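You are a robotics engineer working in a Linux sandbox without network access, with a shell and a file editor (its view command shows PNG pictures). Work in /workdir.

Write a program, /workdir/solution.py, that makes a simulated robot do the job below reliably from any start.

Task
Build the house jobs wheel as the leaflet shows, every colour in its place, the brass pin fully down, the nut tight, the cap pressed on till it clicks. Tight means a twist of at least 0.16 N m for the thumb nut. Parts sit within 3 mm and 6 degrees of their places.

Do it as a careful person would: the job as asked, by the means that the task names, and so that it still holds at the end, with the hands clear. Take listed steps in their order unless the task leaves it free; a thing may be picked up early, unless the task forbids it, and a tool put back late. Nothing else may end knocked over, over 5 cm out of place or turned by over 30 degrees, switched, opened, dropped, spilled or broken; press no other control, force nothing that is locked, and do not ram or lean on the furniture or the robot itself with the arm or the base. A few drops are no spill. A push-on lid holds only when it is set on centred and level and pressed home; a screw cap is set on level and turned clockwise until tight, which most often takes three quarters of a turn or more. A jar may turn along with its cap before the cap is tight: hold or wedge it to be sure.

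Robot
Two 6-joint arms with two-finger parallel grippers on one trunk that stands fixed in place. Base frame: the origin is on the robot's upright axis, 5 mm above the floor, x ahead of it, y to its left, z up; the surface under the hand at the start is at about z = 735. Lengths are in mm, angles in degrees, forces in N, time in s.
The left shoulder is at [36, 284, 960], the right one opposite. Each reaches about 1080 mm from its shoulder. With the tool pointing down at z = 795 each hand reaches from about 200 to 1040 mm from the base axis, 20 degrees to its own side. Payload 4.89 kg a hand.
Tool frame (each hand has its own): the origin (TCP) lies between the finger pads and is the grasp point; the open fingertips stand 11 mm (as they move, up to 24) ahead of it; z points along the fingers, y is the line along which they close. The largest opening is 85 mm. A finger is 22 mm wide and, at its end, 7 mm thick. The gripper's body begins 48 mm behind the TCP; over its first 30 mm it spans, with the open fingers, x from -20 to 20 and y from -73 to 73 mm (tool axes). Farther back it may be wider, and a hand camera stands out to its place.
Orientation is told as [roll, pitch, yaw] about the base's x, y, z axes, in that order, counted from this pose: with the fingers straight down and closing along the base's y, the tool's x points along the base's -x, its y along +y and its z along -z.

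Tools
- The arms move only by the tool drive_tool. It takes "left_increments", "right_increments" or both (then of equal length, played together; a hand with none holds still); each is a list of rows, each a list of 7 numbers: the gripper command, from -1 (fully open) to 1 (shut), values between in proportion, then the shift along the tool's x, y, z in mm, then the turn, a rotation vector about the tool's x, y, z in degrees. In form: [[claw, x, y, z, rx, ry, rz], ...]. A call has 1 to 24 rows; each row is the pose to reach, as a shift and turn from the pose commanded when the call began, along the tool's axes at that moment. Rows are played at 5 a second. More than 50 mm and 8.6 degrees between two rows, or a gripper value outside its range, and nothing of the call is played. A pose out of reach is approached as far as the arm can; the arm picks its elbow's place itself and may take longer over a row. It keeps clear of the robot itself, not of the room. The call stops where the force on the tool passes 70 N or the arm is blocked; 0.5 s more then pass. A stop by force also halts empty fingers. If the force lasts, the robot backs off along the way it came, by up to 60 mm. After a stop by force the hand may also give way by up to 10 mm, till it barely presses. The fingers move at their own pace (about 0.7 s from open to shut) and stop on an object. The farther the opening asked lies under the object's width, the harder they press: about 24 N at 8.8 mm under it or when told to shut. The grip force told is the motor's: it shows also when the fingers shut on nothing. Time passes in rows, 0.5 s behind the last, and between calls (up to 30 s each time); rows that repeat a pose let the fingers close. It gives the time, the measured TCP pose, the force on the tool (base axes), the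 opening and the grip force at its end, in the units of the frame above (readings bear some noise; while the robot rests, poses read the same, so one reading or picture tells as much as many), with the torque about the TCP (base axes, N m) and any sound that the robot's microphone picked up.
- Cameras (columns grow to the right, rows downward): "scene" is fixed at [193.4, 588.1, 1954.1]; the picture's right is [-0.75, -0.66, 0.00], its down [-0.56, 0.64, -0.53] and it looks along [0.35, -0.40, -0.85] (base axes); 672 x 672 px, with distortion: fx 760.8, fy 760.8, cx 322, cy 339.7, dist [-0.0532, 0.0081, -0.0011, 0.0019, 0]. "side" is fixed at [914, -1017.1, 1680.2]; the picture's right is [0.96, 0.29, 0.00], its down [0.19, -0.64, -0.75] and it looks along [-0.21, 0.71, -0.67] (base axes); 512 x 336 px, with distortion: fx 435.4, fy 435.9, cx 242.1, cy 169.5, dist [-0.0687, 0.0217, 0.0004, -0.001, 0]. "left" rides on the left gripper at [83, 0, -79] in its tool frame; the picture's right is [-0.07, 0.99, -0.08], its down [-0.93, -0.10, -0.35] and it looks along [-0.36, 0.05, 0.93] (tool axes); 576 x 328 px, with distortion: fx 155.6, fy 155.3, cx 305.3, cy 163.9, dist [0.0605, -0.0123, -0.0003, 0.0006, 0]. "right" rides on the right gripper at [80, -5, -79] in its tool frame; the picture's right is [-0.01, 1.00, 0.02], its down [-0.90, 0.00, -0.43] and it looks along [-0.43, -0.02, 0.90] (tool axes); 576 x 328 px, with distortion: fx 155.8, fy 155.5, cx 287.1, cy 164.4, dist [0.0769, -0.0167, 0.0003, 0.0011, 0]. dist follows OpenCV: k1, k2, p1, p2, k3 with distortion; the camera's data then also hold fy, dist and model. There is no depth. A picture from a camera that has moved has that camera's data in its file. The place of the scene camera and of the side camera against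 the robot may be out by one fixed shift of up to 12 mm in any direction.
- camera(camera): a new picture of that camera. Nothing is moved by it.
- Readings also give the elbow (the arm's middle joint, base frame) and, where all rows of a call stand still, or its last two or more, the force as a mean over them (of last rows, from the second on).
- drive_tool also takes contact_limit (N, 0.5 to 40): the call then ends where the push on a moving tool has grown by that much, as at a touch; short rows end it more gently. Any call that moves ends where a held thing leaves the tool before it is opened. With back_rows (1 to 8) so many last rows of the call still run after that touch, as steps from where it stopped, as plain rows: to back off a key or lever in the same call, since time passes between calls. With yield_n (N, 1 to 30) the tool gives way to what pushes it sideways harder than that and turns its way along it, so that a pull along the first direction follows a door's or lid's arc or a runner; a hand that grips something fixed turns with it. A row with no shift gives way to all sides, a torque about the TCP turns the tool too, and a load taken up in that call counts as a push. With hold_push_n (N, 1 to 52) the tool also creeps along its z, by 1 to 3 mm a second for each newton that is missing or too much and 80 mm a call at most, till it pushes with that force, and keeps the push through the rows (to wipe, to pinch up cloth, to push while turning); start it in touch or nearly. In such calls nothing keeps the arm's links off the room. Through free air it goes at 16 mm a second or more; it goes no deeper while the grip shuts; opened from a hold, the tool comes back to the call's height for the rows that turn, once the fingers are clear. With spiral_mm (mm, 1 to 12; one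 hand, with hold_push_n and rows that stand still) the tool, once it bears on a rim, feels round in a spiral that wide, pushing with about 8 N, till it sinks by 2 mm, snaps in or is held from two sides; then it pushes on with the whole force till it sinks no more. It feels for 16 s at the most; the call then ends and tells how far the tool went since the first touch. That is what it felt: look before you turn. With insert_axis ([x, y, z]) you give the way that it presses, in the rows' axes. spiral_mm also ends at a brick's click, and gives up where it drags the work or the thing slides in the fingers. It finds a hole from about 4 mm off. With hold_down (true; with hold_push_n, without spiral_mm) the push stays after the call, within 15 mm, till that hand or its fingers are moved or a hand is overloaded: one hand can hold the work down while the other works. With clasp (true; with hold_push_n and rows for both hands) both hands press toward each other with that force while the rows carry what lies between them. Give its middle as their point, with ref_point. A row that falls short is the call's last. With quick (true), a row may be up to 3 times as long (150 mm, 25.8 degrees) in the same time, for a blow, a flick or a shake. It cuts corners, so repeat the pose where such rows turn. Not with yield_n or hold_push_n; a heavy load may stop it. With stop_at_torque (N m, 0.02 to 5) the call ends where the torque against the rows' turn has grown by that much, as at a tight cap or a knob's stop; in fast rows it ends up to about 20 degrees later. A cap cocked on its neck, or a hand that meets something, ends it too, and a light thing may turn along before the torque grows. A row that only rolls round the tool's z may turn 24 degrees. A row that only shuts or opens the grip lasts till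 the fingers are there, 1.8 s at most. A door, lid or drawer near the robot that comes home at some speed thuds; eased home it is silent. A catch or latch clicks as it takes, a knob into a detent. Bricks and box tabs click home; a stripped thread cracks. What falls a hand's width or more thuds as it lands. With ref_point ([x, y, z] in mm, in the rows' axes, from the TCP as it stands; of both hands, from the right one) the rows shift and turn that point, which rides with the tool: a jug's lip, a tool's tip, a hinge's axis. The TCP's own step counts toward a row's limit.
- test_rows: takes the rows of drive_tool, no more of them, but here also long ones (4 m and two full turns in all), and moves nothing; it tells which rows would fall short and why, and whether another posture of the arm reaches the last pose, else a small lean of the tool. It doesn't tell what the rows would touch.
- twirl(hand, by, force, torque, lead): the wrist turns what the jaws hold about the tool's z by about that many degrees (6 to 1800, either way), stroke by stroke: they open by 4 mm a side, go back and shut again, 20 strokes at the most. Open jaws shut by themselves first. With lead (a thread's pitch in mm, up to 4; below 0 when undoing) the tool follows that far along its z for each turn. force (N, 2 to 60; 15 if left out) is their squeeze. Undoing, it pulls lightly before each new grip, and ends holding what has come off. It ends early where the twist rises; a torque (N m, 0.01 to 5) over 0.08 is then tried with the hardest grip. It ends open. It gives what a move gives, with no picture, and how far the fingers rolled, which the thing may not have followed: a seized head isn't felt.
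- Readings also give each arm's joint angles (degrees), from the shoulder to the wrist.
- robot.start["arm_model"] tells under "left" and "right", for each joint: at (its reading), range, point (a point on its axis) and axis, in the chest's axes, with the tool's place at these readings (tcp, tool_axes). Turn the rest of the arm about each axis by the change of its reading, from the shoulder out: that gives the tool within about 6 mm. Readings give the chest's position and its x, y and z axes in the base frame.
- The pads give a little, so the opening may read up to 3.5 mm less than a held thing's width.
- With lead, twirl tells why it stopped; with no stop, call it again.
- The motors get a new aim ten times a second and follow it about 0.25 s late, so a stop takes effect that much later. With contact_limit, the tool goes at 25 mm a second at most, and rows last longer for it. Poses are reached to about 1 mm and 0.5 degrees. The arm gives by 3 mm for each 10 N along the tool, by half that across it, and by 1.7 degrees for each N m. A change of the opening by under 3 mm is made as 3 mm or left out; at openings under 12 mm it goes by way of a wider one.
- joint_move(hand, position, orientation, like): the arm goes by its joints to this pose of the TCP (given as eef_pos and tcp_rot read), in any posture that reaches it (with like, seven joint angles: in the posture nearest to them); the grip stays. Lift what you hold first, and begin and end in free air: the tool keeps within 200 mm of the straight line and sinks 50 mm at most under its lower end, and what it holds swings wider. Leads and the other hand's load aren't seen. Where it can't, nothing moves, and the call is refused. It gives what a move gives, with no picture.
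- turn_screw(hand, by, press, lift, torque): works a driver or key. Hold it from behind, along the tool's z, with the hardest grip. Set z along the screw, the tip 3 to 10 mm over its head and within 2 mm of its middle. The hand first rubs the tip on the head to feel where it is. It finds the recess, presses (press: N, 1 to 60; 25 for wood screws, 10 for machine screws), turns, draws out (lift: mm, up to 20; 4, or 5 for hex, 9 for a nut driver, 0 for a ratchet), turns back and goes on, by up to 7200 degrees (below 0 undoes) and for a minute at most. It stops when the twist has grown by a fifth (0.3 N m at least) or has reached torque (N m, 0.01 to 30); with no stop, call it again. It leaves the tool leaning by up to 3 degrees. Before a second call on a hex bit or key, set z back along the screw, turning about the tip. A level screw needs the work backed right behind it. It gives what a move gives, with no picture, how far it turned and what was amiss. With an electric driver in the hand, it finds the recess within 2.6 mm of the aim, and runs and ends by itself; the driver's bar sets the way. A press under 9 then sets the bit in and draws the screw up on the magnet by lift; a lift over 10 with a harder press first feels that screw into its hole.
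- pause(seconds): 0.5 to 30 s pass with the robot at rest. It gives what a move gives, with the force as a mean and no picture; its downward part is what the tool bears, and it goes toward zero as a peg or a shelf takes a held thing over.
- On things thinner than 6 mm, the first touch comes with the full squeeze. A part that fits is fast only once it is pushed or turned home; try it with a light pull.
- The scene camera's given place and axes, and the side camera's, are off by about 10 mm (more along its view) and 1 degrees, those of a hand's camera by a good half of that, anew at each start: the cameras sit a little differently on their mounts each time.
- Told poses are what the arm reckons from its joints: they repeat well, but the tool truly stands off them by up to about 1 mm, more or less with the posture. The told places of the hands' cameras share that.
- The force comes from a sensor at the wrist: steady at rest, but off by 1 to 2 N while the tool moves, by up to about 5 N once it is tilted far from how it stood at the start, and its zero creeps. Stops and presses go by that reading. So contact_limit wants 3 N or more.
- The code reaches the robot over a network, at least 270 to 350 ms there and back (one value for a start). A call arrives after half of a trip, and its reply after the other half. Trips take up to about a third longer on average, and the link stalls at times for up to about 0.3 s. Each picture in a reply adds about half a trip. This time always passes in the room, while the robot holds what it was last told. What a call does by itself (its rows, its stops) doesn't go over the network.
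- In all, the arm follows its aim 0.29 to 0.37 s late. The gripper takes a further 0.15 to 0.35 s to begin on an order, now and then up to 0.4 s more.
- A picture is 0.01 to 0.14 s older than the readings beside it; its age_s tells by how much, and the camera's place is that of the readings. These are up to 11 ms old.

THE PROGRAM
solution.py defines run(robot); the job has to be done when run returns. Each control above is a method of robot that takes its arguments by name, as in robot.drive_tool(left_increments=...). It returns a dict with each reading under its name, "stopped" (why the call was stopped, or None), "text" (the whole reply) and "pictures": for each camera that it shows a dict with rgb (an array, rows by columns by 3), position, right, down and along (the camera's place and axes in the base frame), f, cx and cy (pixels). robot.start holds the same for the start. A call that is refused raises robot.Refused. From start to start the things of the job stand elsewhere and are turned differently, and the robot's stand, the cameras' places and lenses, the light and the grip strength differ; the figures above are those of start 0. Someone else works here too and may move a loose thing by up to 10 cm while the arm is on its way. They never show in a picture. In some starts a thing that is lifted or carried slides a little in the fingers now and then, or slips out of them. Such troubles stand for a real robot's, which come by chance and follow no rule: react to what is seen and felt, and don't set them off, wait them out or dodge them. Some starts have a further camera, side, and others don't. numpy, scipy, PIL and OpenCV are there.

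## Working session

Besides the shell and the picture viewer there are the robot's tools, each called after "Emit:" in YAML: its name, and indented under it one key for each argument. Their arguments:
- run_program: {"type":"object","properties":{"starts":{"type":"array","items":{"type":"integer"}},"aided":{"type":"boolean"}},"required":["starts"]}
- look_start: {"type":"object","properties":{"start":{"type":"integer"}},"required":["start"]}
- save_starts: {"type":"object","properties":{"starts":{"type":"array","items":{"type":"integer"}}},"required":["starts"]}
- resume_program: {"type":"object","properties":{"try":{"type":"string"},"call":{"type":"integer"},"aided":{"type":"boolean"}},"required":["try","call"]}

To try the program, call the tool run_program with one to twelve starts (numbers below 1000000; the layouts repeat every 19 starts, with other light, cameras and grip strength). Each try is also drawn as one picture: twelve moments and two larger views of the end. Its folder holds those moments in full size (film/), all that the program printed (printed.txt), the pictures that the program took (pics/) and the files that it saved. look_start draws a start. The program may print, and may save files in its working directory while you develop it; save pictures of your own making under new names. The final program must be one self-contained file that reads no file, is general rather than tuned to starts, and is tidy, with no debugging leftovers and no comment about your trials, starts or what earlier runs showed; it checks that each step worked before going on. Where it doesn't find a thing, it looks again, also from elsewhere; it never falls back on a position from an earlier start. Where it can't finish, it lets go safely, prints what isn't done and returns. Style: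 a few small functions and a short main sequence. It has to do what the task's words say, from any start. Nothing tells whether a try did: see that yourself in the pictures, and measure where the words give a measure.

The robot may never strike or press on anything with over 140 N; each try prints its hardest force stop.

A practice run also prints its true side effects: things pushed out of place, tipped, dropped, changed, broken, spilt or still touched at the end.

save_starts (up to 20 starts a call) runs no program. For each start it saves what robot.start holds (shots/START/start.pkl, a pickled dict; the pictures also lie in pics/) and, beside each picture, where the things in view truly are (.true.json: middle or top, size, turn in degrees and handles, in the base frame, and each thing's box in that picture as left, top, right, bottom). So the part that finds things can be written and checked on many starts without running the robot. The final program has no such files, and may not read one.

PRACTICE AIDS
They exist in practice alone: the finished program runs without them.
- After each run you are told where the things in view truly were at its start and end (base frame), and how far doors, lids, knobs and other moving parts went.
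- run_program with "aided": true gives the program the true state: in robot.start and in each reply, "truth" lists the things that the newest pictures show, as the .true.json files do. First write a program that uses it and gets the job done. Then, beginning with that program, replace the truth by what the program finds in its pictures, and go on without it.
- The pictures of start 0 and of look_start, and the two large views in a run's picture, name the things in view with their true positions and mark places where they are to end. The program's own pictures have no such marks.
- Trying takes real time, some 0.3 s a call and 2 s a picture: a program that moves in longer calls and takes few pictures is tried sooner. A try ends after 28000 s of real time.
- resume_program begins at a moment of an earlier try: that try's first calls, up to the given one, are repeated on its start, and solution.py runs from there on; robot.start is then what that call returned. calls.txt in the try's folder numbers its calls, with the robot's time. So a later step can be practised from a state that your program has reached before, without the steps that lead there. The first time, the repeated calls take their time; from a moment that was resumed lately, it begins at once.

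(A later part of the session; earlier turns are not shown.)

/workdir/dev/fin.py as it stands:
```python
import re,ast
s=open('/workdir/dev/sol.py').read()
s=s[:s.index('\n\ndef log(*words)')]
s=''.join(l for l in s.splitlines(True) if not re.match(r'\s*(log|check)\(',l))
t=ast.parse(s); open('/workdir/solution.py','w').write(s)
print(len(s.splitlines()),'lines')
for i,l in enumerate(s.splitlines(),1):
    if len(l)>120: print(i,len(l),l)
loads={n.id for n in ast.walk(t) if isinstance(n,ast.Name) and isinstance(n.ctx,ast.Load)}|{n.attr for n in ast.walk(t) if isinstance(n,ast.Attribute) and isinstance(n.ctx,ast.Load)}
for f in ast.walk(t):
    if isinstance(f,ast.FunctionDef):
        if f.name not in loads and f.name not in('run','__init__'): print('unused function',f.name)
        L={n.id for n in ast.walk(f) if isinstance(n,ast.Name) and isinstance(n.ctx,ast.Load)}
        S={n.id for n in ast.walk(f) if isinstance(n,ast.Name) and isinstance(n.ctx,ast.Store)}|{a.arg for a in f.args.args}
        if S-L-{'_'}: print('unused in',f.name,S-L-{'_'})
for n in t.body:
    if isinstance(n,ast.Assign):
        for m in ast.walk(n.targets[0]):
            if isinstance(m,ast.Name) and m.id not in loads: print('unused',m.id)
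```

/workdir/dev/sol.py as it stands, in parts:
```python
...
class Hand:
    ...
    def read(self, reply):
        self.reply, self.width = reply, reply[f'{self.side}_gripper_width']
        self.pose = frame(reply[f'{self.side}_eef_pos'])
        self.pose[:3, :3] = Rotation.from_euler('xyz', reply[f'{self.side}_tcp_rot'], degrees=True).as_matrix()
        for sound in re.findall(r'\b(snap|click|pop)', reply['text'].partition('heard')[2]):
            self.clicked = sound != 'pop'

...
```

View /workdir/v/a.png

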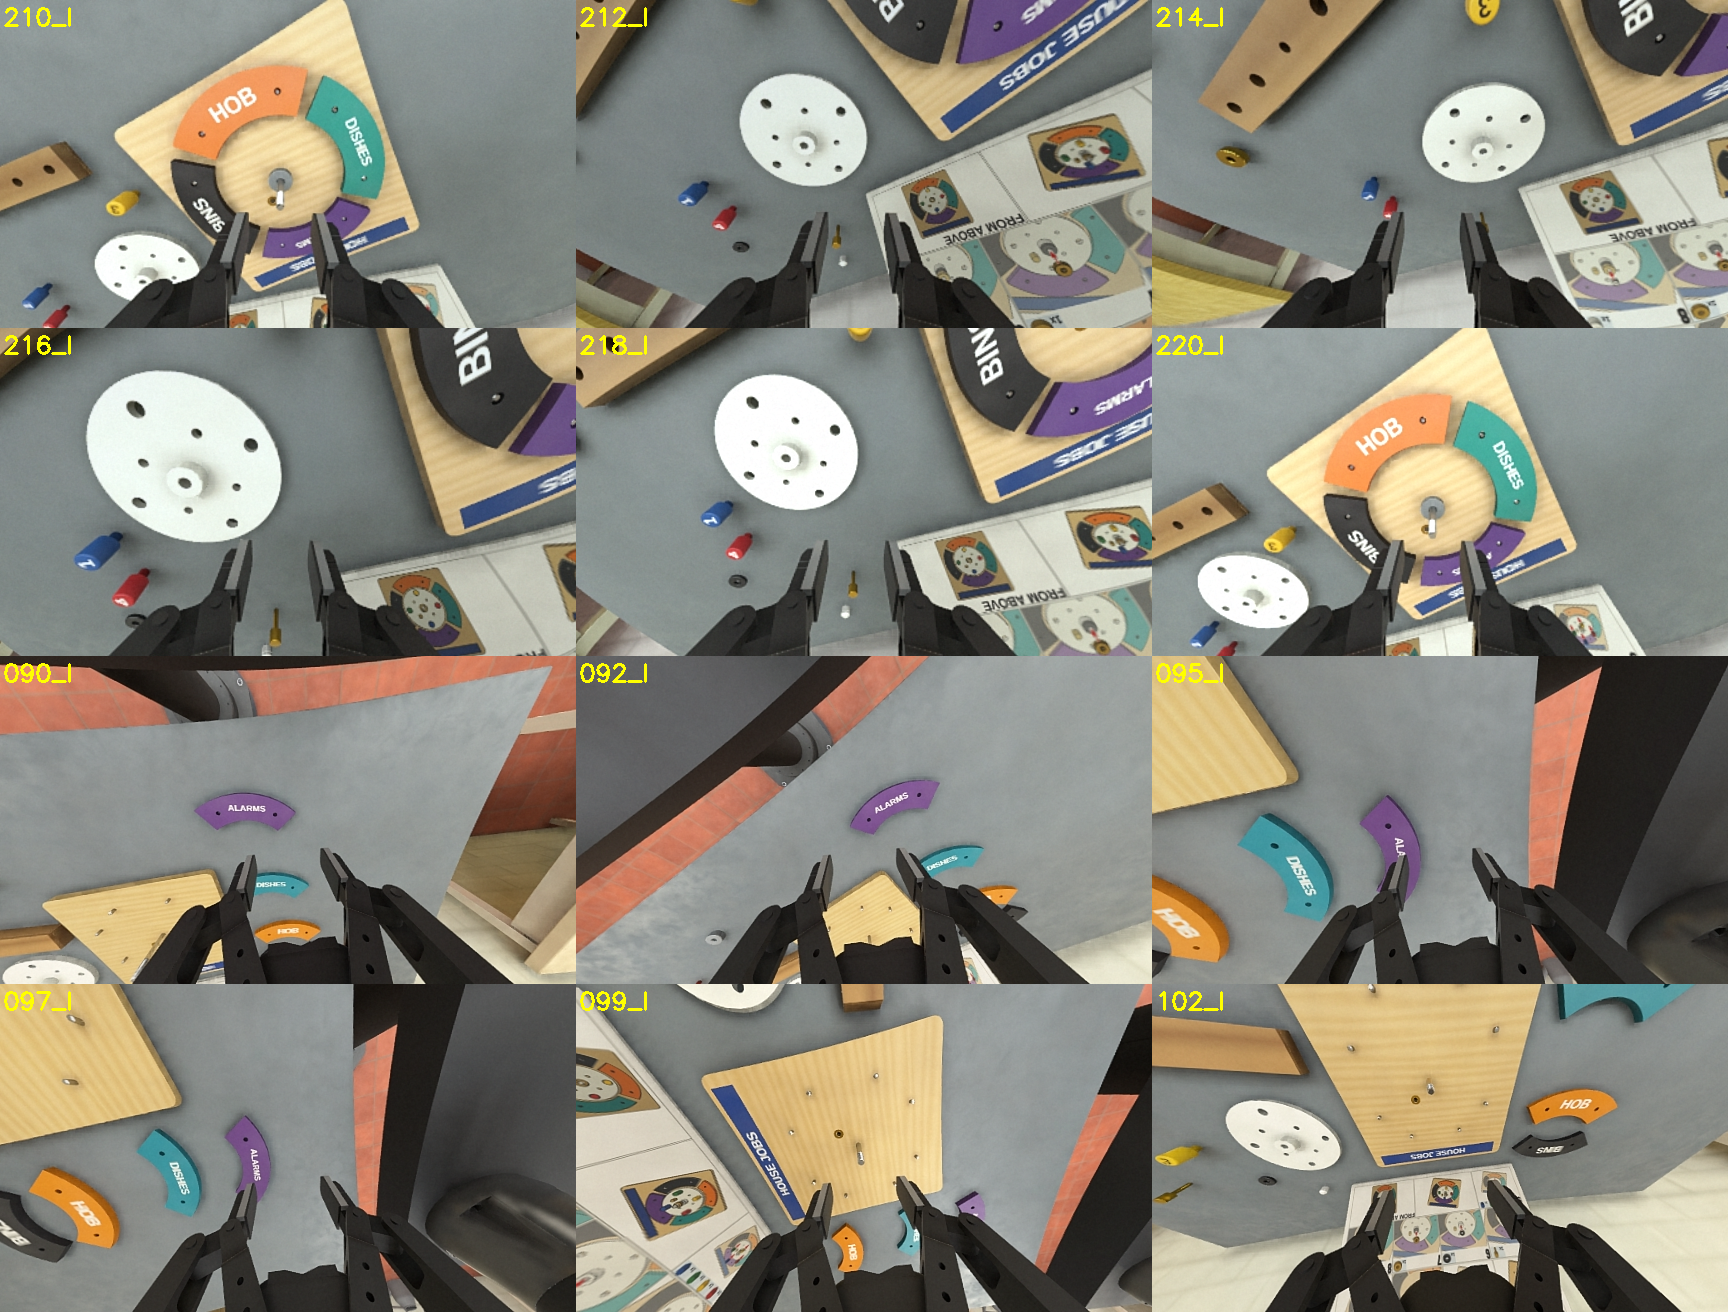

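```bash
cd /workdir/dev; cp sol.py sol_v12.py; python fin.py; cp ../solution.py final_e.py; diff final_d.py final_e.py; cat flip_test.py | head -50
```

```text
1086 lines
18c18
< UP = np.array([0, 0, 1.0])
---
> UP, NOTHING = np.array([0, 0, 1.0]), np.empty((0, 3))
66a67,70
> def at_least(pose, height):
>     return raised(pose, max(0, height - pose[Z, 3]))
> 
> 
480c484
<         self.clicked = False
---
>         self.clicked, self.load = False, NOTHING
557a562,565
>     def droop(self, pose):
>         """How much higher the hand has to be at this pose for the points of its load to clear the post."""
>         return (-1.25 * self.load @ pose[Z, :3] - 50).max(initial=0)
> 
560,561c568,570
<         start, end = (raised(p, max(0, self.table + TRAVEL - p[Z, 3])) for p in (self.aim, pose))
<         corners = [start, self.safe(start), self.safe(end), end]
---
>         start, end = (at_least(p, self.table + TRAVEL) for p in (self.aim, pose))
>         droop = max(self.droop(self.between(start, end, share)) for share in np.linspace(0, 1, 9))
>         corners = [start, *(self.safe(at_least(p, self.table + TRAVEL + droop)) for p in (start, end)), end]
579c588
<         self.opening = opening
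---
>         self.opening, self.load = opening, NOTHING if opening else self.load
729,730c738,739
<         costs = [hand.cost(pose, opening, np.empty((0, 3)), hand.table + 50)
<                  + abs(apply(inv(pose), point)[Y] + aside) / 2 for pose in poses]
---
>         costs = [hand.cost(pose, opening, NOTHING, hand.table + 50) + abs(apply(inv(pose), point)[Y] + aside) / 2
>                  for pose in poses]
764,766c773,775
< def see_board(hand, yaw, load=None):
<     """Looks at the board with the hand at this yaw, past the points of its load, and notes where the board now is."""
<     for height in (TRAVEL - 10, TRAVEL + 30, TRAVEL + 80):
---
> def see_board(hand, yaw):
>     """Looks at the board with the hand at this yaw, past its load, and notes where the board now is."""
>     for height in TRAVEL + hand.droop(frame()) + np.array([-10, 30, 80]):
770,771c779,780
<         if load is not None:
<             view.hide(apply(view.hand, load))
---
>         if len(hand.load):
>             view.hide(apply(view.hand, hand.load))
838a848
>     hand.load = apply(held, shell(shape, 3).reshape(-1, 3))
865a876
>             taker.load = apply(inv(taker.pose) @ offer, giver.load)
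903c914
<         view = see_board(hand, heading(hand.board @ seat @ inv(held)), apply(held, shell(shape, 3).reshape(-1, 3)))
---
>         view = see_board(hand, heading(hand.board @ seat @ inv(held)))

# ======== test set-up: turn two plates over gently and lay them down, then fit all four plates
def _run(robot):
    global labelled, put
    bench = Bench(robot)
    hand = bench.use(bench.right)
    plates, pegs = read_leaflet(hand, find_board(hand))
    survey(hand)
    bench.left.leaflet = hand.leaflet
    find_board(bench.use(bench.left))
    real = labelled, put
    rng = np.random.default_rng(int(abs(robot.start['left_eef_pos'][0] * 10)))
    for i, (name, seat) in enumerate(list(steps(plates, pegs).items())[:4]):
        def lay(bench, name, shape, held, seat):
            h = bench.hand
            T = [t for t in robot.start['truth'] if t['name'] not in ('leaflet',)]
            spots = [np.array([x, y]) for x in range(int(h.board[0, 3]) - 290, 700, 15) for y in range(-350, 351, 15)]
            spots = [s for s in spots if beside(h.board, [*s, h.table]) > 95 and (s[1] * (1 if i % 2 else -1) > 145) and s[1] * h.sign > -260]
            spot = max(spots, key=lambda s: min(norm(s - t['centre'][:2]) - max(t['size'][:2]) / 2 for t in T if 'centre' in t and max(t['size']) < 260))
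            poses = [frame([*spot, h.table], yaw) @ scaling(h.scale) @ inv(held) for yaw in rng.permutation(np.arange(0, 360, 30))]
            pose = next(p for p in poses if h.cost(p, 58, np.empty((0, 3)), h.table) < np.inf)
            log('LAY', spot)
            set_down(bench, pose)
        labelled, put = (lambda *a: False), lay
        log('=====', name)
        try: carry(bench, name, seat, find_part(bench, name, []), [])
        except Trouble as t: log('TROUBLE', t)
        labelled, put = real
        fit_part(bench, name, seat)
    bench.hand.park()
```

Emit:
run_program:
  starts: [4014]

```text
start 4014: the program ran to its end; ended at 1059 s after 484 calls; force stops 0; side effects: none; picture: runs/039_start4014/film.png
truly, at the start (base frame, mm): jobs board middle [655.0, 72.0, 772.0], turned -95.0 degrees; alarms plate middle [881.0, 325.0, 737.0], turned 6.0 degrees; bins plate middle [425.0, 413.0, 737.0], turned 53.0 degrees; hob plate middle [608.0, 355.0, 737.0], turned -86.0 degrees; dishes plate middle [693.0, 332.0, 737.0], turned -101.0 degrees; spacer middle [437.0, -363.0, 737.0], turned -22.0 degrees; rota wheel middle [739.0, -193.0, 744.0], turned -81.0 degrees; washer middle [690.0, -411.0, 735.0], turned 50.0 degrees; room peg middle [412.0, -184.0, 750.0], turned -46.0 degrees; room peg middle [726.0, -361.0, 750.0], turned -30.0 degrees; room peg middle [501.0, -296.0, 750.0], turned -102.0 degrees; room peg middle [608.0, -181.0, 750.0], turned 170.0 degrees; stop pin middle [530.0, -225.0, 752.0], turned -91.0 degrees; thumb nut middle [658.0, -309.0, 740.0], turned 75.0 degrees; end cap middle [935.0, -218.0, 740.0], turned 28.0 degrees; peg holder middle [562.0, -235.0, 742.0], turned -91.0 degrees
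truly, at the end (base frame, mm): jobs board middle [655.0, 72.0, 772.0], turned -95.0 degrees; alarms plate middle [736.0, 67.0, 752.0], turned -94.0 degrees; bins plate middle [631.0, -24.0, 752.0], turned 175.0 degrees; hob plate middle [542.0, 82.0, 752.0], turned 86.0 degrees; dishes plate middle [646.0, 171.0, 752.0], turned -4.0 degrees; spacer middle [639.0, 74.0, 752.0], turned 19.0 degrees; rota wheel middle [639.0, 74.0, 768.0], turned -95.0 degrees; washer middle [639.0, 74.0, 783.0], turned 92.0 degrees; room peg middle [698.0, 69.0, 771.0], turned -36.0 degrees; room peg middle [634.0, 15.0, 771.0], turned 8.0 degrees; room peg middle [580.0, 79.0, 771.0], turned -62.0 degrees; room peg middle [644.0, 133.0, 771.0], turned -134.0 degrees; stop pin middle [663.0, 44.0, 759.0], turned -141.0 degrees; thumb nut middle [639.0, 74.0, 793.0], turned -125.0 degrees; end cap middle [639.0, 74.0, 810.0], turned 129.0 degrees; peg holder middle [562.0, -235.0, 742.0], turned -91.0 degrees
```

```bash
cd /workdir/dev; cat sol.py tail.py flip_test.py > ../solution.py; python -c "import ast;ast.parse(open('../solution.py').read())"; grep -l "turn two plates" ../runs/*/solution.py
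```

```text
../runs/017_start46/solution.py
../runs/017_start54/solution.py
../runs/017_start55/solution.py
../runs/018_start46/solution.py
../runs/018_start54/solution.py
../runs/018_start55/solution.py
../runs/018_start56/solution.py
```

Emit:
run_program:
  starts: [100,104]
  aided: true

```text
start 100: the program ran to its end; ended at 961 s after 447 calls; force stops 0; side effects: none; picture: runs/040_start100/film.png
truly, at the start (base frame, mm): jobs board middle [655.0, 72.0, 772.0], turned -95.0 degrees; alarms plate middle [881.0, 325.0, 737.0], turned 6.0 degrees; bins plate middle [425.0, 413.0, 737.0], turned 53.0 degrees; hob plate middle [608.0, 355.0, 737.0], turned -86.0 degrees; dishes plate middle [693.0, 332.0, 737.0], turned -101.0 degrees; spacer middle [437.0, -363.0, 737.0], turned -22.0 degrees; rota wheel middle [739.0, -193.0, 744.0], turned -81.0 degrees; washer middle [690.0, -411.0, 735.0], turned 50.0 degrees; room peg middle [412.0, -184.0, 750.0], turned -46.0 degrees; room peg middle [726.0, -361.0, 750.0], turned -30.0 degrees; room peg middle [501.0, -296.0, 750.0], turned -102.0 degrees; room peg middle [608.0, -181.0, 750.0], turned 170.0 degrees; stop pin middle [530.0, -225.0, 752.0], turned -91.0 degrees; thumb nut middle [658.0, -309.0, 740.0], turned 75.0 degrees; end cap middle [935.0, -218.0, 740.0], turned 28.0 degrees; peg holder middle [562.0, -235.0, 742.0], turned -91.0 degrees
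truly, at the end (base frame, mm): jobs board middle [654.0, 72.0, 772.0], turned -95.0 degrees; alarms plate middle [735.0, 66.0, 752.0], turned -94.0 degrees; bins plate middle [630.0, -24.0, 752.0], turned 176.0 degrees; hob plate middle [541.0, 82.0, 752.0], turned 86.0 degrees; dishes plate middle [646.0, 170.0, 752.0], turned -5.0 degrees; spacer middle [437.0, -363.0, 737.0], turned -22.0 degrees; rota wheel middle [739.0, -193.0, 744.0], turned -81.0 degrees; washer middle [690.0, -411.0, 735.0], turned 50.0 degrees; room peg middle [412.0, -184.0, 750.0], turned -46.0 degrees; room peg middle [726.0, -361.0, 750.0], turned -30.0 degrees; room peg middle [501.0, -296.0, 750.0], turned -102.0 degrees; room peg middle [608.0, -181.0, 750.0], turned 170.0 degrees; stop pin middle [530.0, -225.0, 752.0], turned -91.0 degrees; thumb nut middle [658.0, -309.0, 740.0], turned 75.0 degrees; end cap middle [935.0, -218.0, 740.0], turned 28.0 degrees; peg holder middle [562.0, -235.0, 742.0], turned -91.0 degrees
real 741 clock 960.9 troubles 1 drops 1 spirals 1 snap 0

start 104: the program ran to its end; ended at 912 s after 441 calls; force stops 0; side effects: none; picture: runs/040_start104/film.png
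truly, at the start (base frame, mm): jobs board middle [646.0, -90.0, 770.0], turned -103.0 degrees; dishes plate middle [391.0, 108.0, 736.0], turned 7.0 degrees; bins plate middle [864.0, 203.0, 736.0], turned -73.0 degrees; hob plate middle [775.0, 156.0, 736.0], turned -106.0 degrees; alarms plate middle [633.0, 189.0, 736.0], turned -101.0 degrees; spacer middle [509.0, -563.0, 736.0], turned 4.0 degrees; rota wheel middle [696.0, -349.0, 743.0], turned -81.0 degrees; washer middle [846.0, -458.0, 734.0], turned 127.0 degrees; room peg middle [823.0, -544.0, 749.0], turned 25.0 degrees; room peg middle [543.0, -548.0, 749.0], turned -107.0 degrees; room peg middle [661.0, -540.0, 749.0], turned 56.0 degrees; room peg middle [451.0, -276.0, 749.0], turned -67.0 degrees; stop pin middle [866.0, -400.0, 751.0], turned 23.0 degrees; thumb nut middle [719.0, -547.0, 739.0], turned -126.0 degrees; end cap middle [691.0, -518.0, 739.0], turned -24.0 degrees; peg holder middle [569.0, -410.0, 741.0], turned -76.0 degrees
truly, at the end (base frame, mm): jobs board middle [646.0, -90.0, 770.0], turned -103.0 degrees; dishes plate middle [722.0, -107.0, 751.0], turned -102.0 degrees; bins plate middle [610.0, -179.0, 751.0], turned 167.0 degrees; hob plate middle [539.0, -66.0, 751.0], turned 77.0 degrees; alarms plate middle [651.0, 4.0, 751.0], turned -13.0 degrees; spacer middle [509.0, -563.0, 736.0], turned 4.0 degrees; rota wheel middle [696.0, -349.0, 743.0], turned -81.0 degrees; washer middle [846.0, -458.0, 734.0], turned 127.0 degrees; room peg middle [823.0, -544.0, 749.0], turned 25.0 degrees; room peg middle [543.0, -548.0, 749.0], turned -107.0 degrees; room peg middle [661.0, -540.0, 749.0], turned 56.0 degrees; room peg middle [451.0, -276.0, 749.0], turned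 -67.0 degrees; stop pin middle [866.0, -400.0, 751.0], turned 23.0 degrees; thumb nut middle [719.0, -547.0, 739.0], turned -126.0 degrees; end cap middle [691.0, -518.0, 739.0], turned -24.0 degrees; peg holder middle [569.0, -410.0, 741.0], turned -76.0 degrees
real 688 clock 911.8 troubles 4 drops 2 spirals 1 snap 0
```

```bash
cd /workdir; cp dev/final_e.py solution.py; for d in runs/040*; do echo $d; grep -E "=====|TROUBLE|LAY|left the tool|sits|thud" $d/log.txt | cut -c1-170; done
```

```text
runs/040_start100
  56   109 ===== purple plate
  89   194 LAY [ 347 -275]
  93   203 ===== purple plate
 152   317 sits 0.80 [-0.02  0.86  0.49] -0.25 -0.46
 152   317 ===== teal plate
 170   369 LAY [347 160]
 174   380 ===== teal plate
 233   497 sits 0.76 [-0.81 -0.32 -0.37] 0.44 -0.38
 233   497 ===== orange plate
 252   554 LAY [ 347 -275]
 257   567 ===== orange plate
 318   688 sits 0.94 [-0.39 -0.51 -0.56] -0.23 -0.29
 318   688 ===== black plate
 337   744 LAY [347 160]
 341   755 ===== black plate
 380   827     > l [437.7, 42.2, 939.4] F [-1.7, 0.7, 1.3] Tz 0.06 w 23.60 heard: thud | stopped in row 24: the held thing left the tool
 380   827 TROUBLE stopped in row 24 (left hand): the held thing left the tool; the commanded pose is now the measured one
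 386   835 sits 0.31 [-1.69 -0.25 -0.69] 7.09 1.40
 386   835 ===== black plate
 446   957 sits 0.73 [ 0.25 -0.03 -0.16] 0.20 -1.11
runs/040_start104
  61   115 ===== teal plate
  93   193 LAY [ 341 -155]
  97   204 ===== teal plate
 157   328 sits 0.79 [-0.51  1.15  0.25] 0.72 0.01
 157   328 ===== purple plate
 163   342 TROUBLE the part has moved
 163   342 TROUBLE the part has moved
 163   342 ===== purple plate
 188   387 sits 0.89 [-0.35 -0.03 -0.08] 0.41 -0.39
 188   387 ===== orange plate
 206   442 LAY [ 341 -155]
 210   452 ===== orange plate
 250   523     > r [339.9, -154.0, 870.8] F [-0.1, -0.4, -0.5] Tz 0.02 w 6.40 stopped in row 4: the held thing left the tool
 250   523 TROUBLE stopped in row 4 (right hand): the held thing left the tool; the commanded pose is now the measured one
 256   531 sits 0.11 [  0.39  -2.92 -11.09] 6.24 -0.93
 256   531 ===== orange plate
 304   634     > l [599.5, -127.9, 884.1] F [-0.5, -0.1, 0.6] Tz 0.03 w 24.40 stopped in row 11: the held thing left the tool
 304   634 TROUBLE stopped in row 11 (left hand): the held thing left the tool; the commanded pose is now the measured one
 310   640 sits 0.21 [ 0.54  4.22 -2.24] -1.50 -2.55
 310   640 ===== orange plate
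 360   726 sits 0.94 [ 0.01 -0.23  0.01] 0.59 -0.60
 360   726 ===== black plate
 378   783 LAY [475 250]
 382   794 ===== black plate
 440   908 sits 0.78 [0.18 1.   0.79] 0.22 -0.12
```

```bash
cd /workdir; cmp solution.py dev/final_e.py && echo same; ls runs | grep -c start50[0-9][0-9]
```

```text
same
0
```

Emit:
run_program:
  starts: [5001,5002,5003,5004,5005,5006,5007,5008,5009,5010,5011,5012]

```text
start 5001: the program ran to its end; ended at 1254 s after 589 calls; force stops 0; side effects: none; picture: runs/041_start5001/film.png
truly, at the start (base frame, mm): jobs board middle [663.0, 57.0, 784.0], turned -104.0 degrees; alarms plate middle [752.0, 381.0, 752.0], turned 81.0 degrees; bins plate middle [906.0, 368.0, 752.0], turned 10.0 degrees; hob plate middle [504.0, 311.0, 752.0], turned -91.0 degrees; dishes plate middle [632.0, 353.0, 752.0], turned 75.0 degrees; spacer middle [748.0, -476.0, 752.0], turned 109.0 degrees; rota wheel middle [703.0, -197.0, 758.0], turned -95.0 degrees; washer middle [639.0, -303.0, 750.0], turned -176.0 degrees; room peg middle [452.0, -40.0, 764.0], turned 44.0 degrees; room peg middle [853.0, -355.0, 764.0], turned -174.0 degrees; room peg middle [432.0, -296.0, 764.0], turned 21.0 degrees; room peg middle [781.0, -318.0, 764.0], turned 106.0 degrees; stop pin middle [902.0, -330.0, 766.0], turned -127.0 degrees; thumb nut middle [989.0, -246.0, 755.0], turned -1.0 degrees; end cap middle [715.0, -318.0, 755.0], turned 125.0 degrees; peg holder middle [532.0, -222.0, 757.0], turned -102.0 degrees
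truly, at the end (base frame, mm): jobs board middle [663.0, 58.0, 784.0], turned -104.0 degrees; alarms plate middle [735.0, 40.0, 766.0], turned -103.0 degrees; bins plate middle [628.0, -25.0, 766.0], turned 167.0 degrees; hob plate middle [564.0, 82.0, 766.0], turned 76.0 degrees; dishes plate middle [669.0, 146.0, 766.0], turned -13.0 degrees; spacer middle [649.0, 62.0, 766.0], turned 157.0 degrees; rota wheel middle [649.0, 62.0, 781.0], turned -103.0 degrees; washer middle [649.0, 61.0, 794.0], turned -144.0 degrees; room peg middle [701.0, 50.0, 783.0], turned 46.0 degrees; room peg middle [638.0, 9.0, 783.0], turned -142.0 degrees; room peg middle [597.0, 73.0, 783.0], turned 55.0 degrees; room peg middle [661.0, 114.0, 783.0], turned 139.0 degrees; stop pin middle [667.0, 32.0, 772.0], turned -175.0 degrees; thumb nut middle [649.0, 61.0, 803.0], turned -105.0 degrees; end cap middle [649.0, 61.0, 818.0], turned 157.0 degrees; peg holder middle [532.0, -222.0, 757.0], turned -102.0 degrees

start 5002: the program ran to its end; ended at 1025 s after 454 calls; force stops 0; side effects: none; picture: runs/041_start5002/film.png
truly, at the start (base frame, mm): jobs board middle [655.0, 72.0, 772.0], turned -95.0 degrees; alarms plate middle [881.0, 325.0, 737.0], turned 6.0 degrees; bins plate middle [425.0, 413.0, 737.0], turned 53.0 degrees; hob plate middle [608.0, 355.0, 737.0], turned -86.0 degrees; dishes plate middle [693.0, 332.0, 737.0], turned -101.0 degrees; spacer middle [437.0, -363.0, 737.0], turned -22.0 degrees; rota wheel middle [739.0, -193.0, 744.0], turned -81.0 degrees; washer middle [690.0, -411.0, 735.0], turned 50.0 degrees; room peg middle [412.0, -184.0, 750.0], turned -46.0 degrees; room peg middle [726.0, -361.0, 750.0],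 turned -30.0 degrees; room peg middle [501.0, -296.0, 750.0], turned -102.0 degrees; room peg middle [608.0, -181.0, 750.0], turned 170.0 degrees; stop pin middle [530.0, -225.0, 752.0], turned -91.0 degrees; thumb nut middle [658.0, -309.0, 740.0], turned 75.0 degrees; end cap middle [935.0, -218.0, 740.0], turned 28.0 degrees; peg holder middle [562.0, -235.0, 742.0], turned -91.0 degrees
truly, at the end (base frame, mm): jobs board middle [592.0, 82.0, 772.0], turned -95.0 degrees; alarms plate middle [673.0, 76.0, 752.0], turned -94.0 degrees; bins plate middle [568.0, -14.0, 752.0], turned 175.0 degrees; hob plate middle [479.0, 92.0, 752.0], turned 85.0 degrees; dishes plate middle [585.0, 180.0, 752.0], turned -5.0 degrees; spacer middle [577.0, 84.0, 752.0], turned 33.0 degrees; rota wheel middle [576.0, 84.0, 768.0], turned -95.0 degrees; washer middle [576.0, 84.0, 783.0], turned 105.0 degrees; room peg middle [635.0, 79.0, 771.0], turned -36.0 degrees; room peg middle [571.0, 25.0, 771.0], turned 8.0 degrees; room peg middle [517.0, 89.0, 771.0], turned -62.0 degrees; room peg middle [581.0, 143.0, 771.0], turned -131.0 degrees; stop pin middle [600.0, 54.0, 759.0], turned -144.0 degrees; thumb nut middle [576.0, 83.0, 793.0], turned -112.0 degrees; end cap middle [576.0, 83.0, 810.0], turned -22.0 degrees; peg holder middle [562.0, -235.0, 742.0], turned -91.0 degrees

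start 5003: the program ran to its end; ended at 1029 s after 487 calls; force stops 0; side effects: none; picture: runs/041_start5003/film.png
truly, at the start (base frame, mm): jobs board middle [657.0, -5.0, 773.0], turned -103.0 degrees; alarms plate middle [906.0, 279.0, 743.0], turned 135.0 degrees; bins plate middle [456.0, 271.0, 743.0], turned -73.0 degrees; hob plate middle [707.0, 281.0, 743.0], turned 103.0 degrees; dishes plate middle [547.0, 290.0, 743.0], turned 115.0 degrees; spacer middle [366.0, -208.0, 743.0], turned -41.0 degrees; rota wheel middle [754.0, -312.0, 749.0], turned 178.0 degrees; washer middle [462.0, -335.0, 741.0], turned 173.0 degrees; room peg middle [510.0, -217.0, 754.0], turned 144.0 degrees; room peg middle [654.0, -455.0, 754.0], turned -176.0 degrees; room peg middle [907.0, -318.0, 754.0], turned -174.0 degrees; room peg middle [449.0, 123.0, 754.0], turned 32.0 degrees; stop pin middle [614.0, -198.0, 756.0], turned 92.0 degrees; thumb nut middle [894.0, -429.0, 745.0], turned 101.0 degrees; end cap middle [414.0, -275.0, 745.0], turned 27.0 degrees; peg holder middle [599.0, -355.0, 747.0], turned -109.0 degrees
truly, at the end (base frame, mm): jobs board middle [636.0, 59.0, 773.0], turned -105.0 degrees; alarms plate middle [706.0, 41.0, 756.0], turned -104.0 degrees; bins plate middle [600.0, -21.0, 756.0], turned 165.0 degrees; hob plate middle [538.0, 86.0, 756.0], turned 75.0 degrees; dishes plate middle [644.0, 147.0, 756.0], turned -15.0 degrees; spacer middle [622.0, 63.0, 756.0], turned -25.0 degrees; rota wheel middle [622.0, 63.0, 770.0], turned -104.0 degrees; washer middle [622.0, 63.0, 783.0], turned -172.0 degrees; room peg middle [673.0, 50.0, 772.0], turned 160.0 degrees; room peg middle [609.0, 12.0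, 772.0], turned -134.0 degrees; room peg middle [571.0, 76.0, 772.0], turned -142.0 degrees; room peg middle [635.0, 114.0, 772.0], turned 17.0 degrees; stop pin middle [639.0, 34.0, 762.0], turned 33.0 degrees; thumb nut middle [622.0, 63.0, 792.0], turned 104.0 degrees; end cap middle [622.0, 63.0, 807.0], turned 56.0 degrees; peg holder middle [599.0, -355.0, 747.0], turned -109.0 degrees

start 5004: the program ran to its end; ended at 940 s after 434 calls; force stops 0; side effects: none; picture: runs/041_start5004/film.png
truly, at the start (base frame, mm): jobs board middle [657.0, -115.0, 780.0], turned -95.0 degrees; dishes plate middle [810.0, 200.0, 745.0], turned 77.0 degrees; bins plate middle [479.0, 142.0, 745.0], turned -109.0 degrees; hob plate middle [592.0, 176.0, 745.0], turned 79.0 degrees; alarms plate middle [703.0, 129.0, 745.0], turned -101.0 degrees; spacer middle [929.0, -450.0, 745.0], turned -146.0 degrees; rota wheel middle [709.0, -361.0, 752.0], turned -88.0 degrees; washer middle [302.0, -208.0, 743.0], turned 123.0 degrees; room peg middle [420.0, -190.0, 758.0], turned -86.0 degrees; room peg middle [582.0, -387.0, 758.0], turned 77.0 degrees; room peg middle [485.0, -448.0, 758.0], turned -75.0 degrees; room peg middle [332.0, -353.0, 758.0], turned -105.0 degrees; stop pin middle [590.0, -624.0, 760.0], turned 134.0 degrees; thumb nut middle [370.0, -461.0, 748.0], turned -102.0 degrees; end cap middle [726.0, -514.0, 748.0], turned 43.0 degrees; peg holder middle [546.0, -406.0, 750.0], turned -81.0 degrees
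truly, at the end (base frame, mm): jobs board middle [658.0, -116.0, 780.0], turned -95.0 degrees; dishes plate middle [739.0, -123.0, 760.0], turned -95.0 degrees; bins plate middle [633.0, -212.0, 760.0], turned 175.0 degrees; hob plate middle [544.0, -105.0, 760.0], turned 85.0 degrees; alarms plate middle [650.0, -18.0, 760.0], turned -5.0 degrees; spacer middle [642.0, -114.0, 760.0], turned 151.0 degrees; rota wheel middle [642.0, -114.0, 776.0], turned -95.0 degrees; washer middle [642.0, -114.0, 791.0], turned 125.0 degrees; room peg middle [702.0, -119.0, 779.0], turned -92.0 degrees; room peg middle [637.0, -173.0, 779.0], turned 100.0 degrees; room peg middle [583.0, -109.0, 779.0], turned -46.0 degrees; room peg middle [647.0, -54.0, 779.0], turned -47.0 degrees; stop pin middle [666.0, -143.0, 767.0], turned 129.0 degrees; thumb nut middle [642.0, -114.0, 802.0], turned -173.0 degrees; end cap middle [642.0, -114.0, 818.0], turned 68.0 degrees; peg holder middle [546.0, -406.0, 750.0], turned -81.0 degrees

start 5005: the program ran to its end; ended at 1384 s after 663 calls; force stops 0; side effects: none; picture: runs/041_start5005/film.png
truly, at the start (base frame, mm): jobs board middle [807.0, 54.0, 779.0], turned -90.0 degrees; alarms plate middle [992.0, 337.0, 747.0], turned -91.0 degrees; bins plate middle [899.0, 279.0, 747.0], turned -76.0 degrees; hob plate middle [742.0, 349.0, 747.0], turned -66.0 degrees; dishes plate middle [588.0, 300.0, 747.0], turned 22.0 degrees; spacer middle [1033.0, -382.0, 747.0], turned -100.0 degrees; rota wheel middle [878.0, -231.0, 753.0], turned -83.0 degrees; washer middle [858.0, -434.0, 745.0], turned -50.0 degrees; room peg middle [714.0, -395.0, 759.0], turned -143.0 degrees; room peg middle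 [656.0, -357.0, 759.0], turned 23.0 degrees; room peg middle [795.0, -127.0, 759.0], turned -90.0 degrees; room peg middle [586.0, 112.0, 759.0], turned -50.0 degrees; stop pin middle [939.0, -377.0, 761.0], turned 176.0 degrees; thumb nut middle [817.0, -348.0, 750.0], turned 113.0 degrees; end cap middle [788.0, -457.0, 750.0], turned -143.0 degrees; peg holder middle [714.0, -241.0, 752.0], turned -90.0 degrees
truly, at the end (base frame, mm): jobs board middle [805.0, 62.0, 779.0], turned -92.0 degrees; alarms plate middle [878.0, 60.0, 761.0], turned -93.0 degrees; bins plate middle [788.0, -25.0, 761.0], turned 178.0 degrees; hob plate middle [702.0, 65.0, 761.0], turned 88.0 degrees; dishes plate middle [793.0, 150.0, 761.0], turned -2.0 degrees; spacer middle [791.0, 63.0, 761.0], turned -86.0 degrees; rota wheel middle [791.0, 63.0, 776.0], turned -92.0 degrees; washer middle [791.0, 63.0, 788.0], turned 5.0 degrees; room peg middle [844.0, 61.0, 778.0], turned -100.0 degrees; room peg middle [789.0, 9.0, 778.0], turned 61.0 degrees; room peg middle [737.0, 64.0, 778.0], turned -78.0 degrees; room peg middle [792.0, 116.0, 777.0], turned -79.0 degrees; stop pin middle [814.0, 37.0, 767.0], turned 131.0 degrees; thumb nut middle [790.0, 62.0, 798.0], turned 141.0 degrees; end cap middle [790.0, 62.0, 813.0], turned -100.0 degrees

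start 5006: the program ran to its end; ended at 937 s after 435 calls; force stops 0; side effects: none; picture: runs/041_start5006/film.png
truly, at the start (base frame, mm): jobs board middle [646.0, -90.0, 770.0], turned -103.0 degrees; dishes plate middle [391.0, 108.0, 736.0], turned 7.0 degrees; bins plate middle [864.0, 203.0, 736.0], turned -73.0 degrees; hob plate middle [775.0, 156.0, 736.0], turned -106.0 degrees; alarms plate middle [633.0, 189.0, 736.0], turned -101.0 degrees; spacer middle [509.0, -563.0, 736.0], turned 4.0 degrees; rota wheel middle [696.0, -349.0, 743.0], turned -81.0 degrees; washer middle [846.0, -458.0, 734.0], turned 127.0 degrees; room peg middle [823.0, -544.0, 749.0], turned 25.0 degrees; room peg middle [543.0, -548.0, 749.0], turned -107.0 degrees; room peg middle [661.0, -540.0, 749.0], turned 56.0 degrees; room peg middle [451.0, -276.0, 749.0], turned -67.0 degrees; stop pin middle [866.0, -400.0, 751.0], turned 23.0 degrees; thumb nut middle [719.0, -547.0, 739.0], turned -126.0 degrees; end cap middle [691.0, -518.0, 739.0], turned -24.0 degrees; peg holder middle [569.0, -410.0, 741.0], turned -76.0 degrees
truly, at the end (base frame, mm): jobs board middle [646.0, -90.0, 770.0], turned -103.0 degrees; dishes plate middle [723.0, -107.0, 751.0], turned -103.0 degrees; bins plate middle [611.0, -178.0, 751.0], turned 167.0 degrees; hob plate middle [539.0, -66.0, 751.0], turned 77.0 degrees; alarms plate middle [652.0, 5.0, 751.0], turned -13.0 degrees; spacer middle [632.0, -86.0, 751.0], turned 42.0 degrees; rota wheel middle [631.0, -86.0, 767.0], turned -13.0 degrees; washer middle [631.0, -86.0, 780.0], turned 158.0 degrees; room peg middle [687.0, -99.0, 769.0], turned 57.0 degrees; room peg middle [619.0, -142.0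, 769.0], turned -74.0 degrees; room peg middle [576.0, -74.0, 769.0], turned 104.0 degrees; room peg middle [645.0, -30.0, 769.0], turned -42.0 degrees; stop pin middle [651.0, -118.0, 757.0], turned 0.0 degrees; thumb nut middle [631.0, -87.0, 791.0], turned 167.0 degrees; end cap middle [631.0, -87.0, 807.0], turned -21.0 degrees; peg holder middle [569.0, -410.0, 741.0], turned -76.0 degrees

start 5007: the program ran to its end; ended at 1053 s after 453 calls; force stops 0; side effects: none; picture: runs/041_start5007/film.png
truly, at the start (base frame, mm): jobs board middle [809.0, 93.0, 774.0], turned -92.0 degrees; alarms plate middle [870.0, 339.0, 740.0], turned -95.0 degrees; bins plate middle [781.0, 335.0, 740.0], turned -80.0 degrees; hob plate middle [605.0, 328.0, 740.0], turned -22.0 degrees; dishes plate middle [956.0, 361.0, 740.0], turned -97.0 degrees; spacer middle [655.0, -230.0, 740.0], turned -179.0 degrees; rota wheel middle [864.0, -221.0, 747.0], turned -76.0 degrees; washer middle [805.0, -450.0, 738.0], turned 154.0 degrees; room peg middle [562.0, -119.0, 753.0], turned -61.0 degrees; room peg middle [613.0, -33.0, 753.0], turned 66.0 degrees; room peg middle [808.0, -397.0, 753.0], turned 47.0 degrees; room peg middle [676.0, -374.0, 753.0], turned 26.0 degrees; stop pin middle [886.0, -357.0, 755.0], turned -71.0 degrees; thumb nut middle [1010.0, -383.0, 743.0], turned 127.0 degrees; end cap middle [957.0, -333.0, 744.0], turned 3.0 degrees; peg holder middle [727.0, -222.0, 758.0], turned -62.0 degrees
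truly, at the end (base frame, mm): jobs board middle [809.0, 94.0, 774.0], turned -92.0 degrees; alarms plate middle [888.0, 92.0, 755.0], turned -91.0 degrees; bins plate middle [790.0, 0.0, 755.0], turned 178.0 degrees; hob plate middle [700.0, 97.0, 755.0], turned 88.0 degrees; dishes plate middle [797.0, 188.0, 755.0], turned -2.0 degrees; spacer middle [794.0, 95.0, 755.0], turned -150.0 degrees; rota wheel middle [794.0, 95.0, 771.0], turned -91.0 degrees; washer middle [794.0, 94.0, 784.0], turned -176.0 degrees; room peg middle [851.0, 94.0, 773.0], turned -33.0 degrees; room peg middle [793.0, 38.0, 773.0], turned 80.0 degrees; room peg middle [737.0, 96.0, 773.0], turned 91.0 degrees; room peg middle [795.0, 152.0, 773.0], turned 102.0 degrees; stop pin middle [819.0, 68.0, 761.0], turned -92.0 degrees; thumb nut middle [794.0, 94.0, 795.0], turned -149.0 degrees; end cap middle [794.0, 94.0, 811.0], turned 43.0 degrees

start 5008: the program ran to its end; ended at 1019 s after 475 calls; force stops 0; side effects: none; picture: runs/041_start5008/film.png
truly, at the start (base frame, mm): jobs board middle [690.0, 27.0, 782.0], turned -107.0 degrees; alarms plate middle [865.0, 273.0, 747.0], turned -90.0 degrees; bins plate middle [757.0, 307.0, 747.0], turned 89.0 degrees; hob plate middle [508.0, 297.0, 747.0], turned 124.0 degrees; dishes plate middle [665.0, 298.0, 747.0], turned 83.0 degrees; spacer middle [916.0, -356.0, 747.0], turned -141.0 degrees; rota wheel middle [741.0, -271.0, 754.0], turned -57.0 degrees; washer middle [660.0, -423.0, 745.0], turned -178.0 degrees; room peg middle [792.0, -391.0, 760.0], turned -145.0 degrees; room peg middle [486.0, -150.0, 760.0], turned 159.0 degrees; room peg middle [495.0, -292.0, 760.0], turned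 48.0 degrees; room peg middle [617.0, -157.0, 760.0], turned 71.0 degrees; stop pin middle [668.0, -427.0, 768.0], turned -145.0 degrees; thumb nut middle [504.0, -456.0, 750.0], turned -139.0 degrees; end cap middle [946.0, -303.0, 750.0], turned 52.0 degrees; peg holder middle [588.0, -328.0, 766.0], turned -96.0 degrees
truly, at the end (base frame, mm): jobs board middle [690.0, 27.0, 782.0], turned -107.0 degrees; alarms plate middle [770.0, 4.0, 762.0], turned -106.0 degrees; bins plate middle [647.0, -63.0, 762.0], turned 163.0 degrees; hob plate middle [581.0, 59.0, 762.0], turned 73.0 degrees; dishes plate middle [702.0, 126.0, 762.0], turned -16.0 degrees; spacer middle [676.0, 32.0, 762.0], turned -114.0 degrees; rota wheel middle [676.0, 32.0, 779.0], turned -17.0 degrees; washer middle [675.0, 32.0, 793.0], turned -128.0 degrees; room peg middle [733.0, 15.0, 781.0], turned -103.0 degrees; room peg middle [659.0, -25.0, 781.0], turned 172.0 degrees; room peg middle [619.0, 49.0, 781.0], turned 74.0 degrees; room peg middle [693.0, 89.0, 781.0], turned 85.0 degrees; stop pin middle [694.0, -2.0, 769.0], turned 117.0 degrees; thumb nut middle [675.0, 32.0, 804.0], turned -67.0 degrees; end cap middle [675.0, 32.0, 821.0], turned 98.0 degrees; peg holder middle [588.0, -328.0, 766.0], turned -96.0 degrees

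start 5009: the program ran to its end; ended at 955 s after 439 calls; force stops 0; side effects: none; picture: runs/041_start5009/film.png
truly, at the start (base frame, mm): jobs board middle [662.0, 106.0, 768.0], turned -111.0 degrees; dishes plate middle [892.0, 454.0, 735.0], turned -132.0 degrees; bins plate middle [511.0, 403.0, 735.0], turned 8.0 degrees; hob plate middle [777.0, 378.0, 735.0], turned -106.0 degrees; alarms plate middle [679.0, 345.0, 735.0], turned -107.0 degrees; spacer middle [911.0, -252.0, 735.0], turned 113.0 degrees; rota wheel middle [725.0, -213.0, 742.0], turned -90.0 degrees; washer middle [461.0, -150.0, 734.0], turned -104.0 degrees; room peg middle [585.0, -407.0, 748.0], turned -179.0 degrees; room peg middle [712.0, -395.0, 748.0], turned -130.0 degrees; room peg middle [417.0, -167.0, 748.0], turned 106.0 degrees; room peg middle [434.0, -123.0, 748.0], turned 11.0 degrees; stop pin middle [588.0, -347.0, 750.0], turned -55.0 degrees; thumb nut middle [871.0, -305.0, 738.0], turned -116.0 degrees; end cap middle [757.0, -349.0, 738.0], turned 158.0 degrees; peg holder middle [528.0, -162.0, 740.0], turned -83.0 degrees
truly, at the end (base frame, mm): jobs board middle [666.0, 102.0, 768.0], turned -113.0 degrees; dishes plate middle [735.0, 72.0, 749.0], turned -113.0 degrees; bins plate middle [617.0, 26.0, 749.0], turned 157.0 degrees; hob plate middle [570.0, 143.0, 749.0], turned 67.0 degrees; alarms plate middle [688.0, 190.0, 749.0], turned -23.0 degrees; spacer middle [653.0, 108.0, 749.0], turned 151.0 degrees; rota wheel middle [653.0, 108.0, 764.0], turned -23.0 degrees; washer middle [653.0, 108.0, 778.0], turned -53.0 degrees; room peg middle [704.0, 87.0, 766.0], turned -143.0 degrees; room peg middle [632.0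, 58.0, 767.0], turned -77.0 degrees; room peg middle [602.0, 129.0, 766.0], turned 116.0 degrees; room peg middle [674.0, 158.0, 767.0], turned 21.0 degrees; stop pin middle [666.0, 75.0, 756.0], turned 52.0 degrees; thumb nut middle [653.0, 108.0, 787.0], turned 70.0 degrees; end cap middle [653.0, 108.0, 803.0], turned -163.0 degrees; peg holder middle [528.0, -162.0, 740.0], turned -83.0 degrees

start 5010: the program ran to its end; ended at 972 s after 442 calls; force stops 0; side effects: none; picture: runs/041_start5010/film.png
truly, at the start (base frame, mm): 
truly, at the end (base frame, mm):

start 5011: the program ran to its end; ended at 1007 s after 439 calls; force stops 0; side effects: none; picture: runs/041_start5011/film.png
truly, at the start (base frame, mm): jobs board middle [638.0, 42.0, 773.0], turned -87.0 degrees; alarms plate middle [351.0, 267.0, 738.0], turned 84.0 degrees; bins plate middle [791.0, 325.0, 738.0], turned -91.0 degrees; hob plate middle [697.0, 321.0, 738.0], turned 85.0 degrees; dishes plate middle [535.0, 292.0, 738.0], turned 84.0 degrees; spacer middle [389.0, -229.0, 738.0], turned 7.0 degrees; rota wheel middle [721.0, -230.0, 745.0], turned 2.0 degrees; washer middle [824.0, -344.0, 735.0], turned 91.0 degrees; room peg middle [642.0, -426.0, 751.0], turned -107.0 degrees; room peg middle [436.0, -178.0, 751.0], turned 88.0 degrees; room peg middle [724.0, -383.0, 751.0], turned 62.0 degrees; room peg middle [477.0, -395.0, 751.0], turned 144.0 degrees; stop pin middle [810.0, -472.0, 753.0], turned -133.0 degrees; thumb nut middle [480.0, -223.0, 740.0], turned -5.0 degrees; end cap middle [875.0, -249.0, 741.0], turned -95.0 degrees; peg holder middle [575.0, -254.0, 742.0], turned 86.0 degrees
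truly, at the end (base frame, mm): jobs board middle [638.0, 43.0, 773.0], turned -87.0 degrees; alarms plate middle [721.0, 48.0, 753.0], turned -86.0 degrees; bins plate middle [628.0, -57.0, 753.0], turned -176.0 degrees; hob plate middle [523.0, 36.0, 753.0], turned 93.0 degrees; dishes plate middle [615.0, 140.0, 753.0], turned 4.0 degrees; spacer middle [622.0, 42.0, 753.0], turned 26.0 degrees; rota wheel middle [622.0, 42.0, 769.0], turned 3.0 degrees; washer middle [622.0, 42.0, 784.0], turned 124.0 degrees; room peg middle [682.0, 45.0, 771.0], turned -60.0 degrees; room peg middle [626.0, -18.0, 771.0], turned 122.0 degrees; room peg middle [563.0, 39.0, 772.0], turned 111.0 degrees; room peg middle [619.0, 102.0, 771.0], turned -150.0 degrees; stop pin middle [651.0, 16.0, 759.0], turned -174.0 degrees; thumb nut middle [622.0, 42.0, 794.0], turned -57.0 degrees; end cap middle [622.0, 42.0, 811.0], turned -41.0 degrees; peg holder middle [575.0, -254.0, 742.0], turned 86.0 degrees

start 5012: the program ran to its end; ended at 1032 s after 468 calls; force stops 0; side effects: none; picture: runs/041_start5012/film.png
truly, at the start (base frame, mm): jobs board middle [561.0, -2.0, 777.0], turned -87.0 degrees; alarms plate middle [474.0, 236.0, 743.0], turned -166.0 degrees; bins plate middle [781.0, 212.0, 743.0], turned 94.0 degrees; hob plate middle [668.0, 239.0, 743.0], turned 69.0 degrees; dishes plate middle [923.0, 316.0, 743.0], turned 106.0 degrees; spacer middle [760.0, -524.0, 743.0], turned 145.0 degrees; rota wheel middle [765.0, -320.0, 750.0], turned -72.0 degrees; washer middle [952.0, -364.0, 741.0], turned -41.0 degrees; room peg middle [770.0, -455.0, 756.0], turned -1.0 degrees; room peg middle [493.0, -341.0, 756.0], turned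 0.0 degrees; room peg middle [835.0, -22.0, 756.0], turned -74.0 degrees; room peg middle [624.0, -204.0, 749.0], turned 142.0 degrees; stop pin middle [505.0, -297.0, 758.0], turned 139.0 degrees; thumb nut middle [887.0, -492.0, 745.0], turned -45.0 degrees; end cap middle [757.0, -107.0, 746.0], turned 95.0 degrees; peg holder middle [587.0, -347.0, 748.0], turned -79.0 degrees
truly, at the end (base frame, mm): jobs board middle [561.0, -1.0, 777.0], turned -87.0 degrees; alarms plate middle [641.0, 3.0, 757.0], turned -87.0 degrees; bins plate middle [550.0, -98.0, 757.0], turned -177.0 degrees; hob plate middle [450.0, -7.0, 757.0], turned 93.0 degrees; dishes plate middle [540.0, 93.0, 757.0], turned 3.0 degrees; spacer middle [546.0, -2.0, 757.0], turned -168.0 degrees; rota wheel middle [546.0, -2.0, 774.0], turned 3.0 degrees; washer middle [546.0, -2.0, 788.0], turned -83.0 degrees; room peg middle [604.0, 2.0, 776.0], turned 46.0 degrees; room peg middle [549.0, -60.0, 776.0], turned 46.0 degrees; room peg middle [488.0, -5.0, 776.0], turned -54.0 degrees; room peg middle [542.0, 56.0, 776.0], turned 13.0 degrees; stop pin middle [573.0, -27.0, 764.0], turned 108.0 degrees; thumb nut middle [545.0, -2.0, 798.0], turned 167.0 degrees; end cap middle [545.0, -2.0, 814.0], turned 110.0 degrees; peg holder middle [587.0, -347.0, 748.0], turned -79.0 degrees
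```

Emit:
save_starts:
  starts: [5002,5003,5005,5009,5010,5001]

```text
shots/5002: start.pkl, pics/000_scene.true.json, pics/000_right.true.json, pics/000_left.true.json, pics/000_side.true.json
shots/5003: start.pkl, pics/000_scene.true.json, pics/000_right.true.json, pics/000_left.true.json, pics/000_side.true.json
shots/5005: start.pkl, pics/000_scene.true.json, pics/000_right.true.json, pics/000_left.true.json, pics/000_side.true.json
shots/5009: start.pkl, pics/000_scene.true.json, pics/000_right.true.json, pics/000_left.true.json, pics/000_side.true.json
shots/5010: start.pkl, 
shots/5001: start.pkl, pics/000_scene.true.json, pics/000_right.true.json, pics/000_left.true.json, pics/000_side.true.json
```

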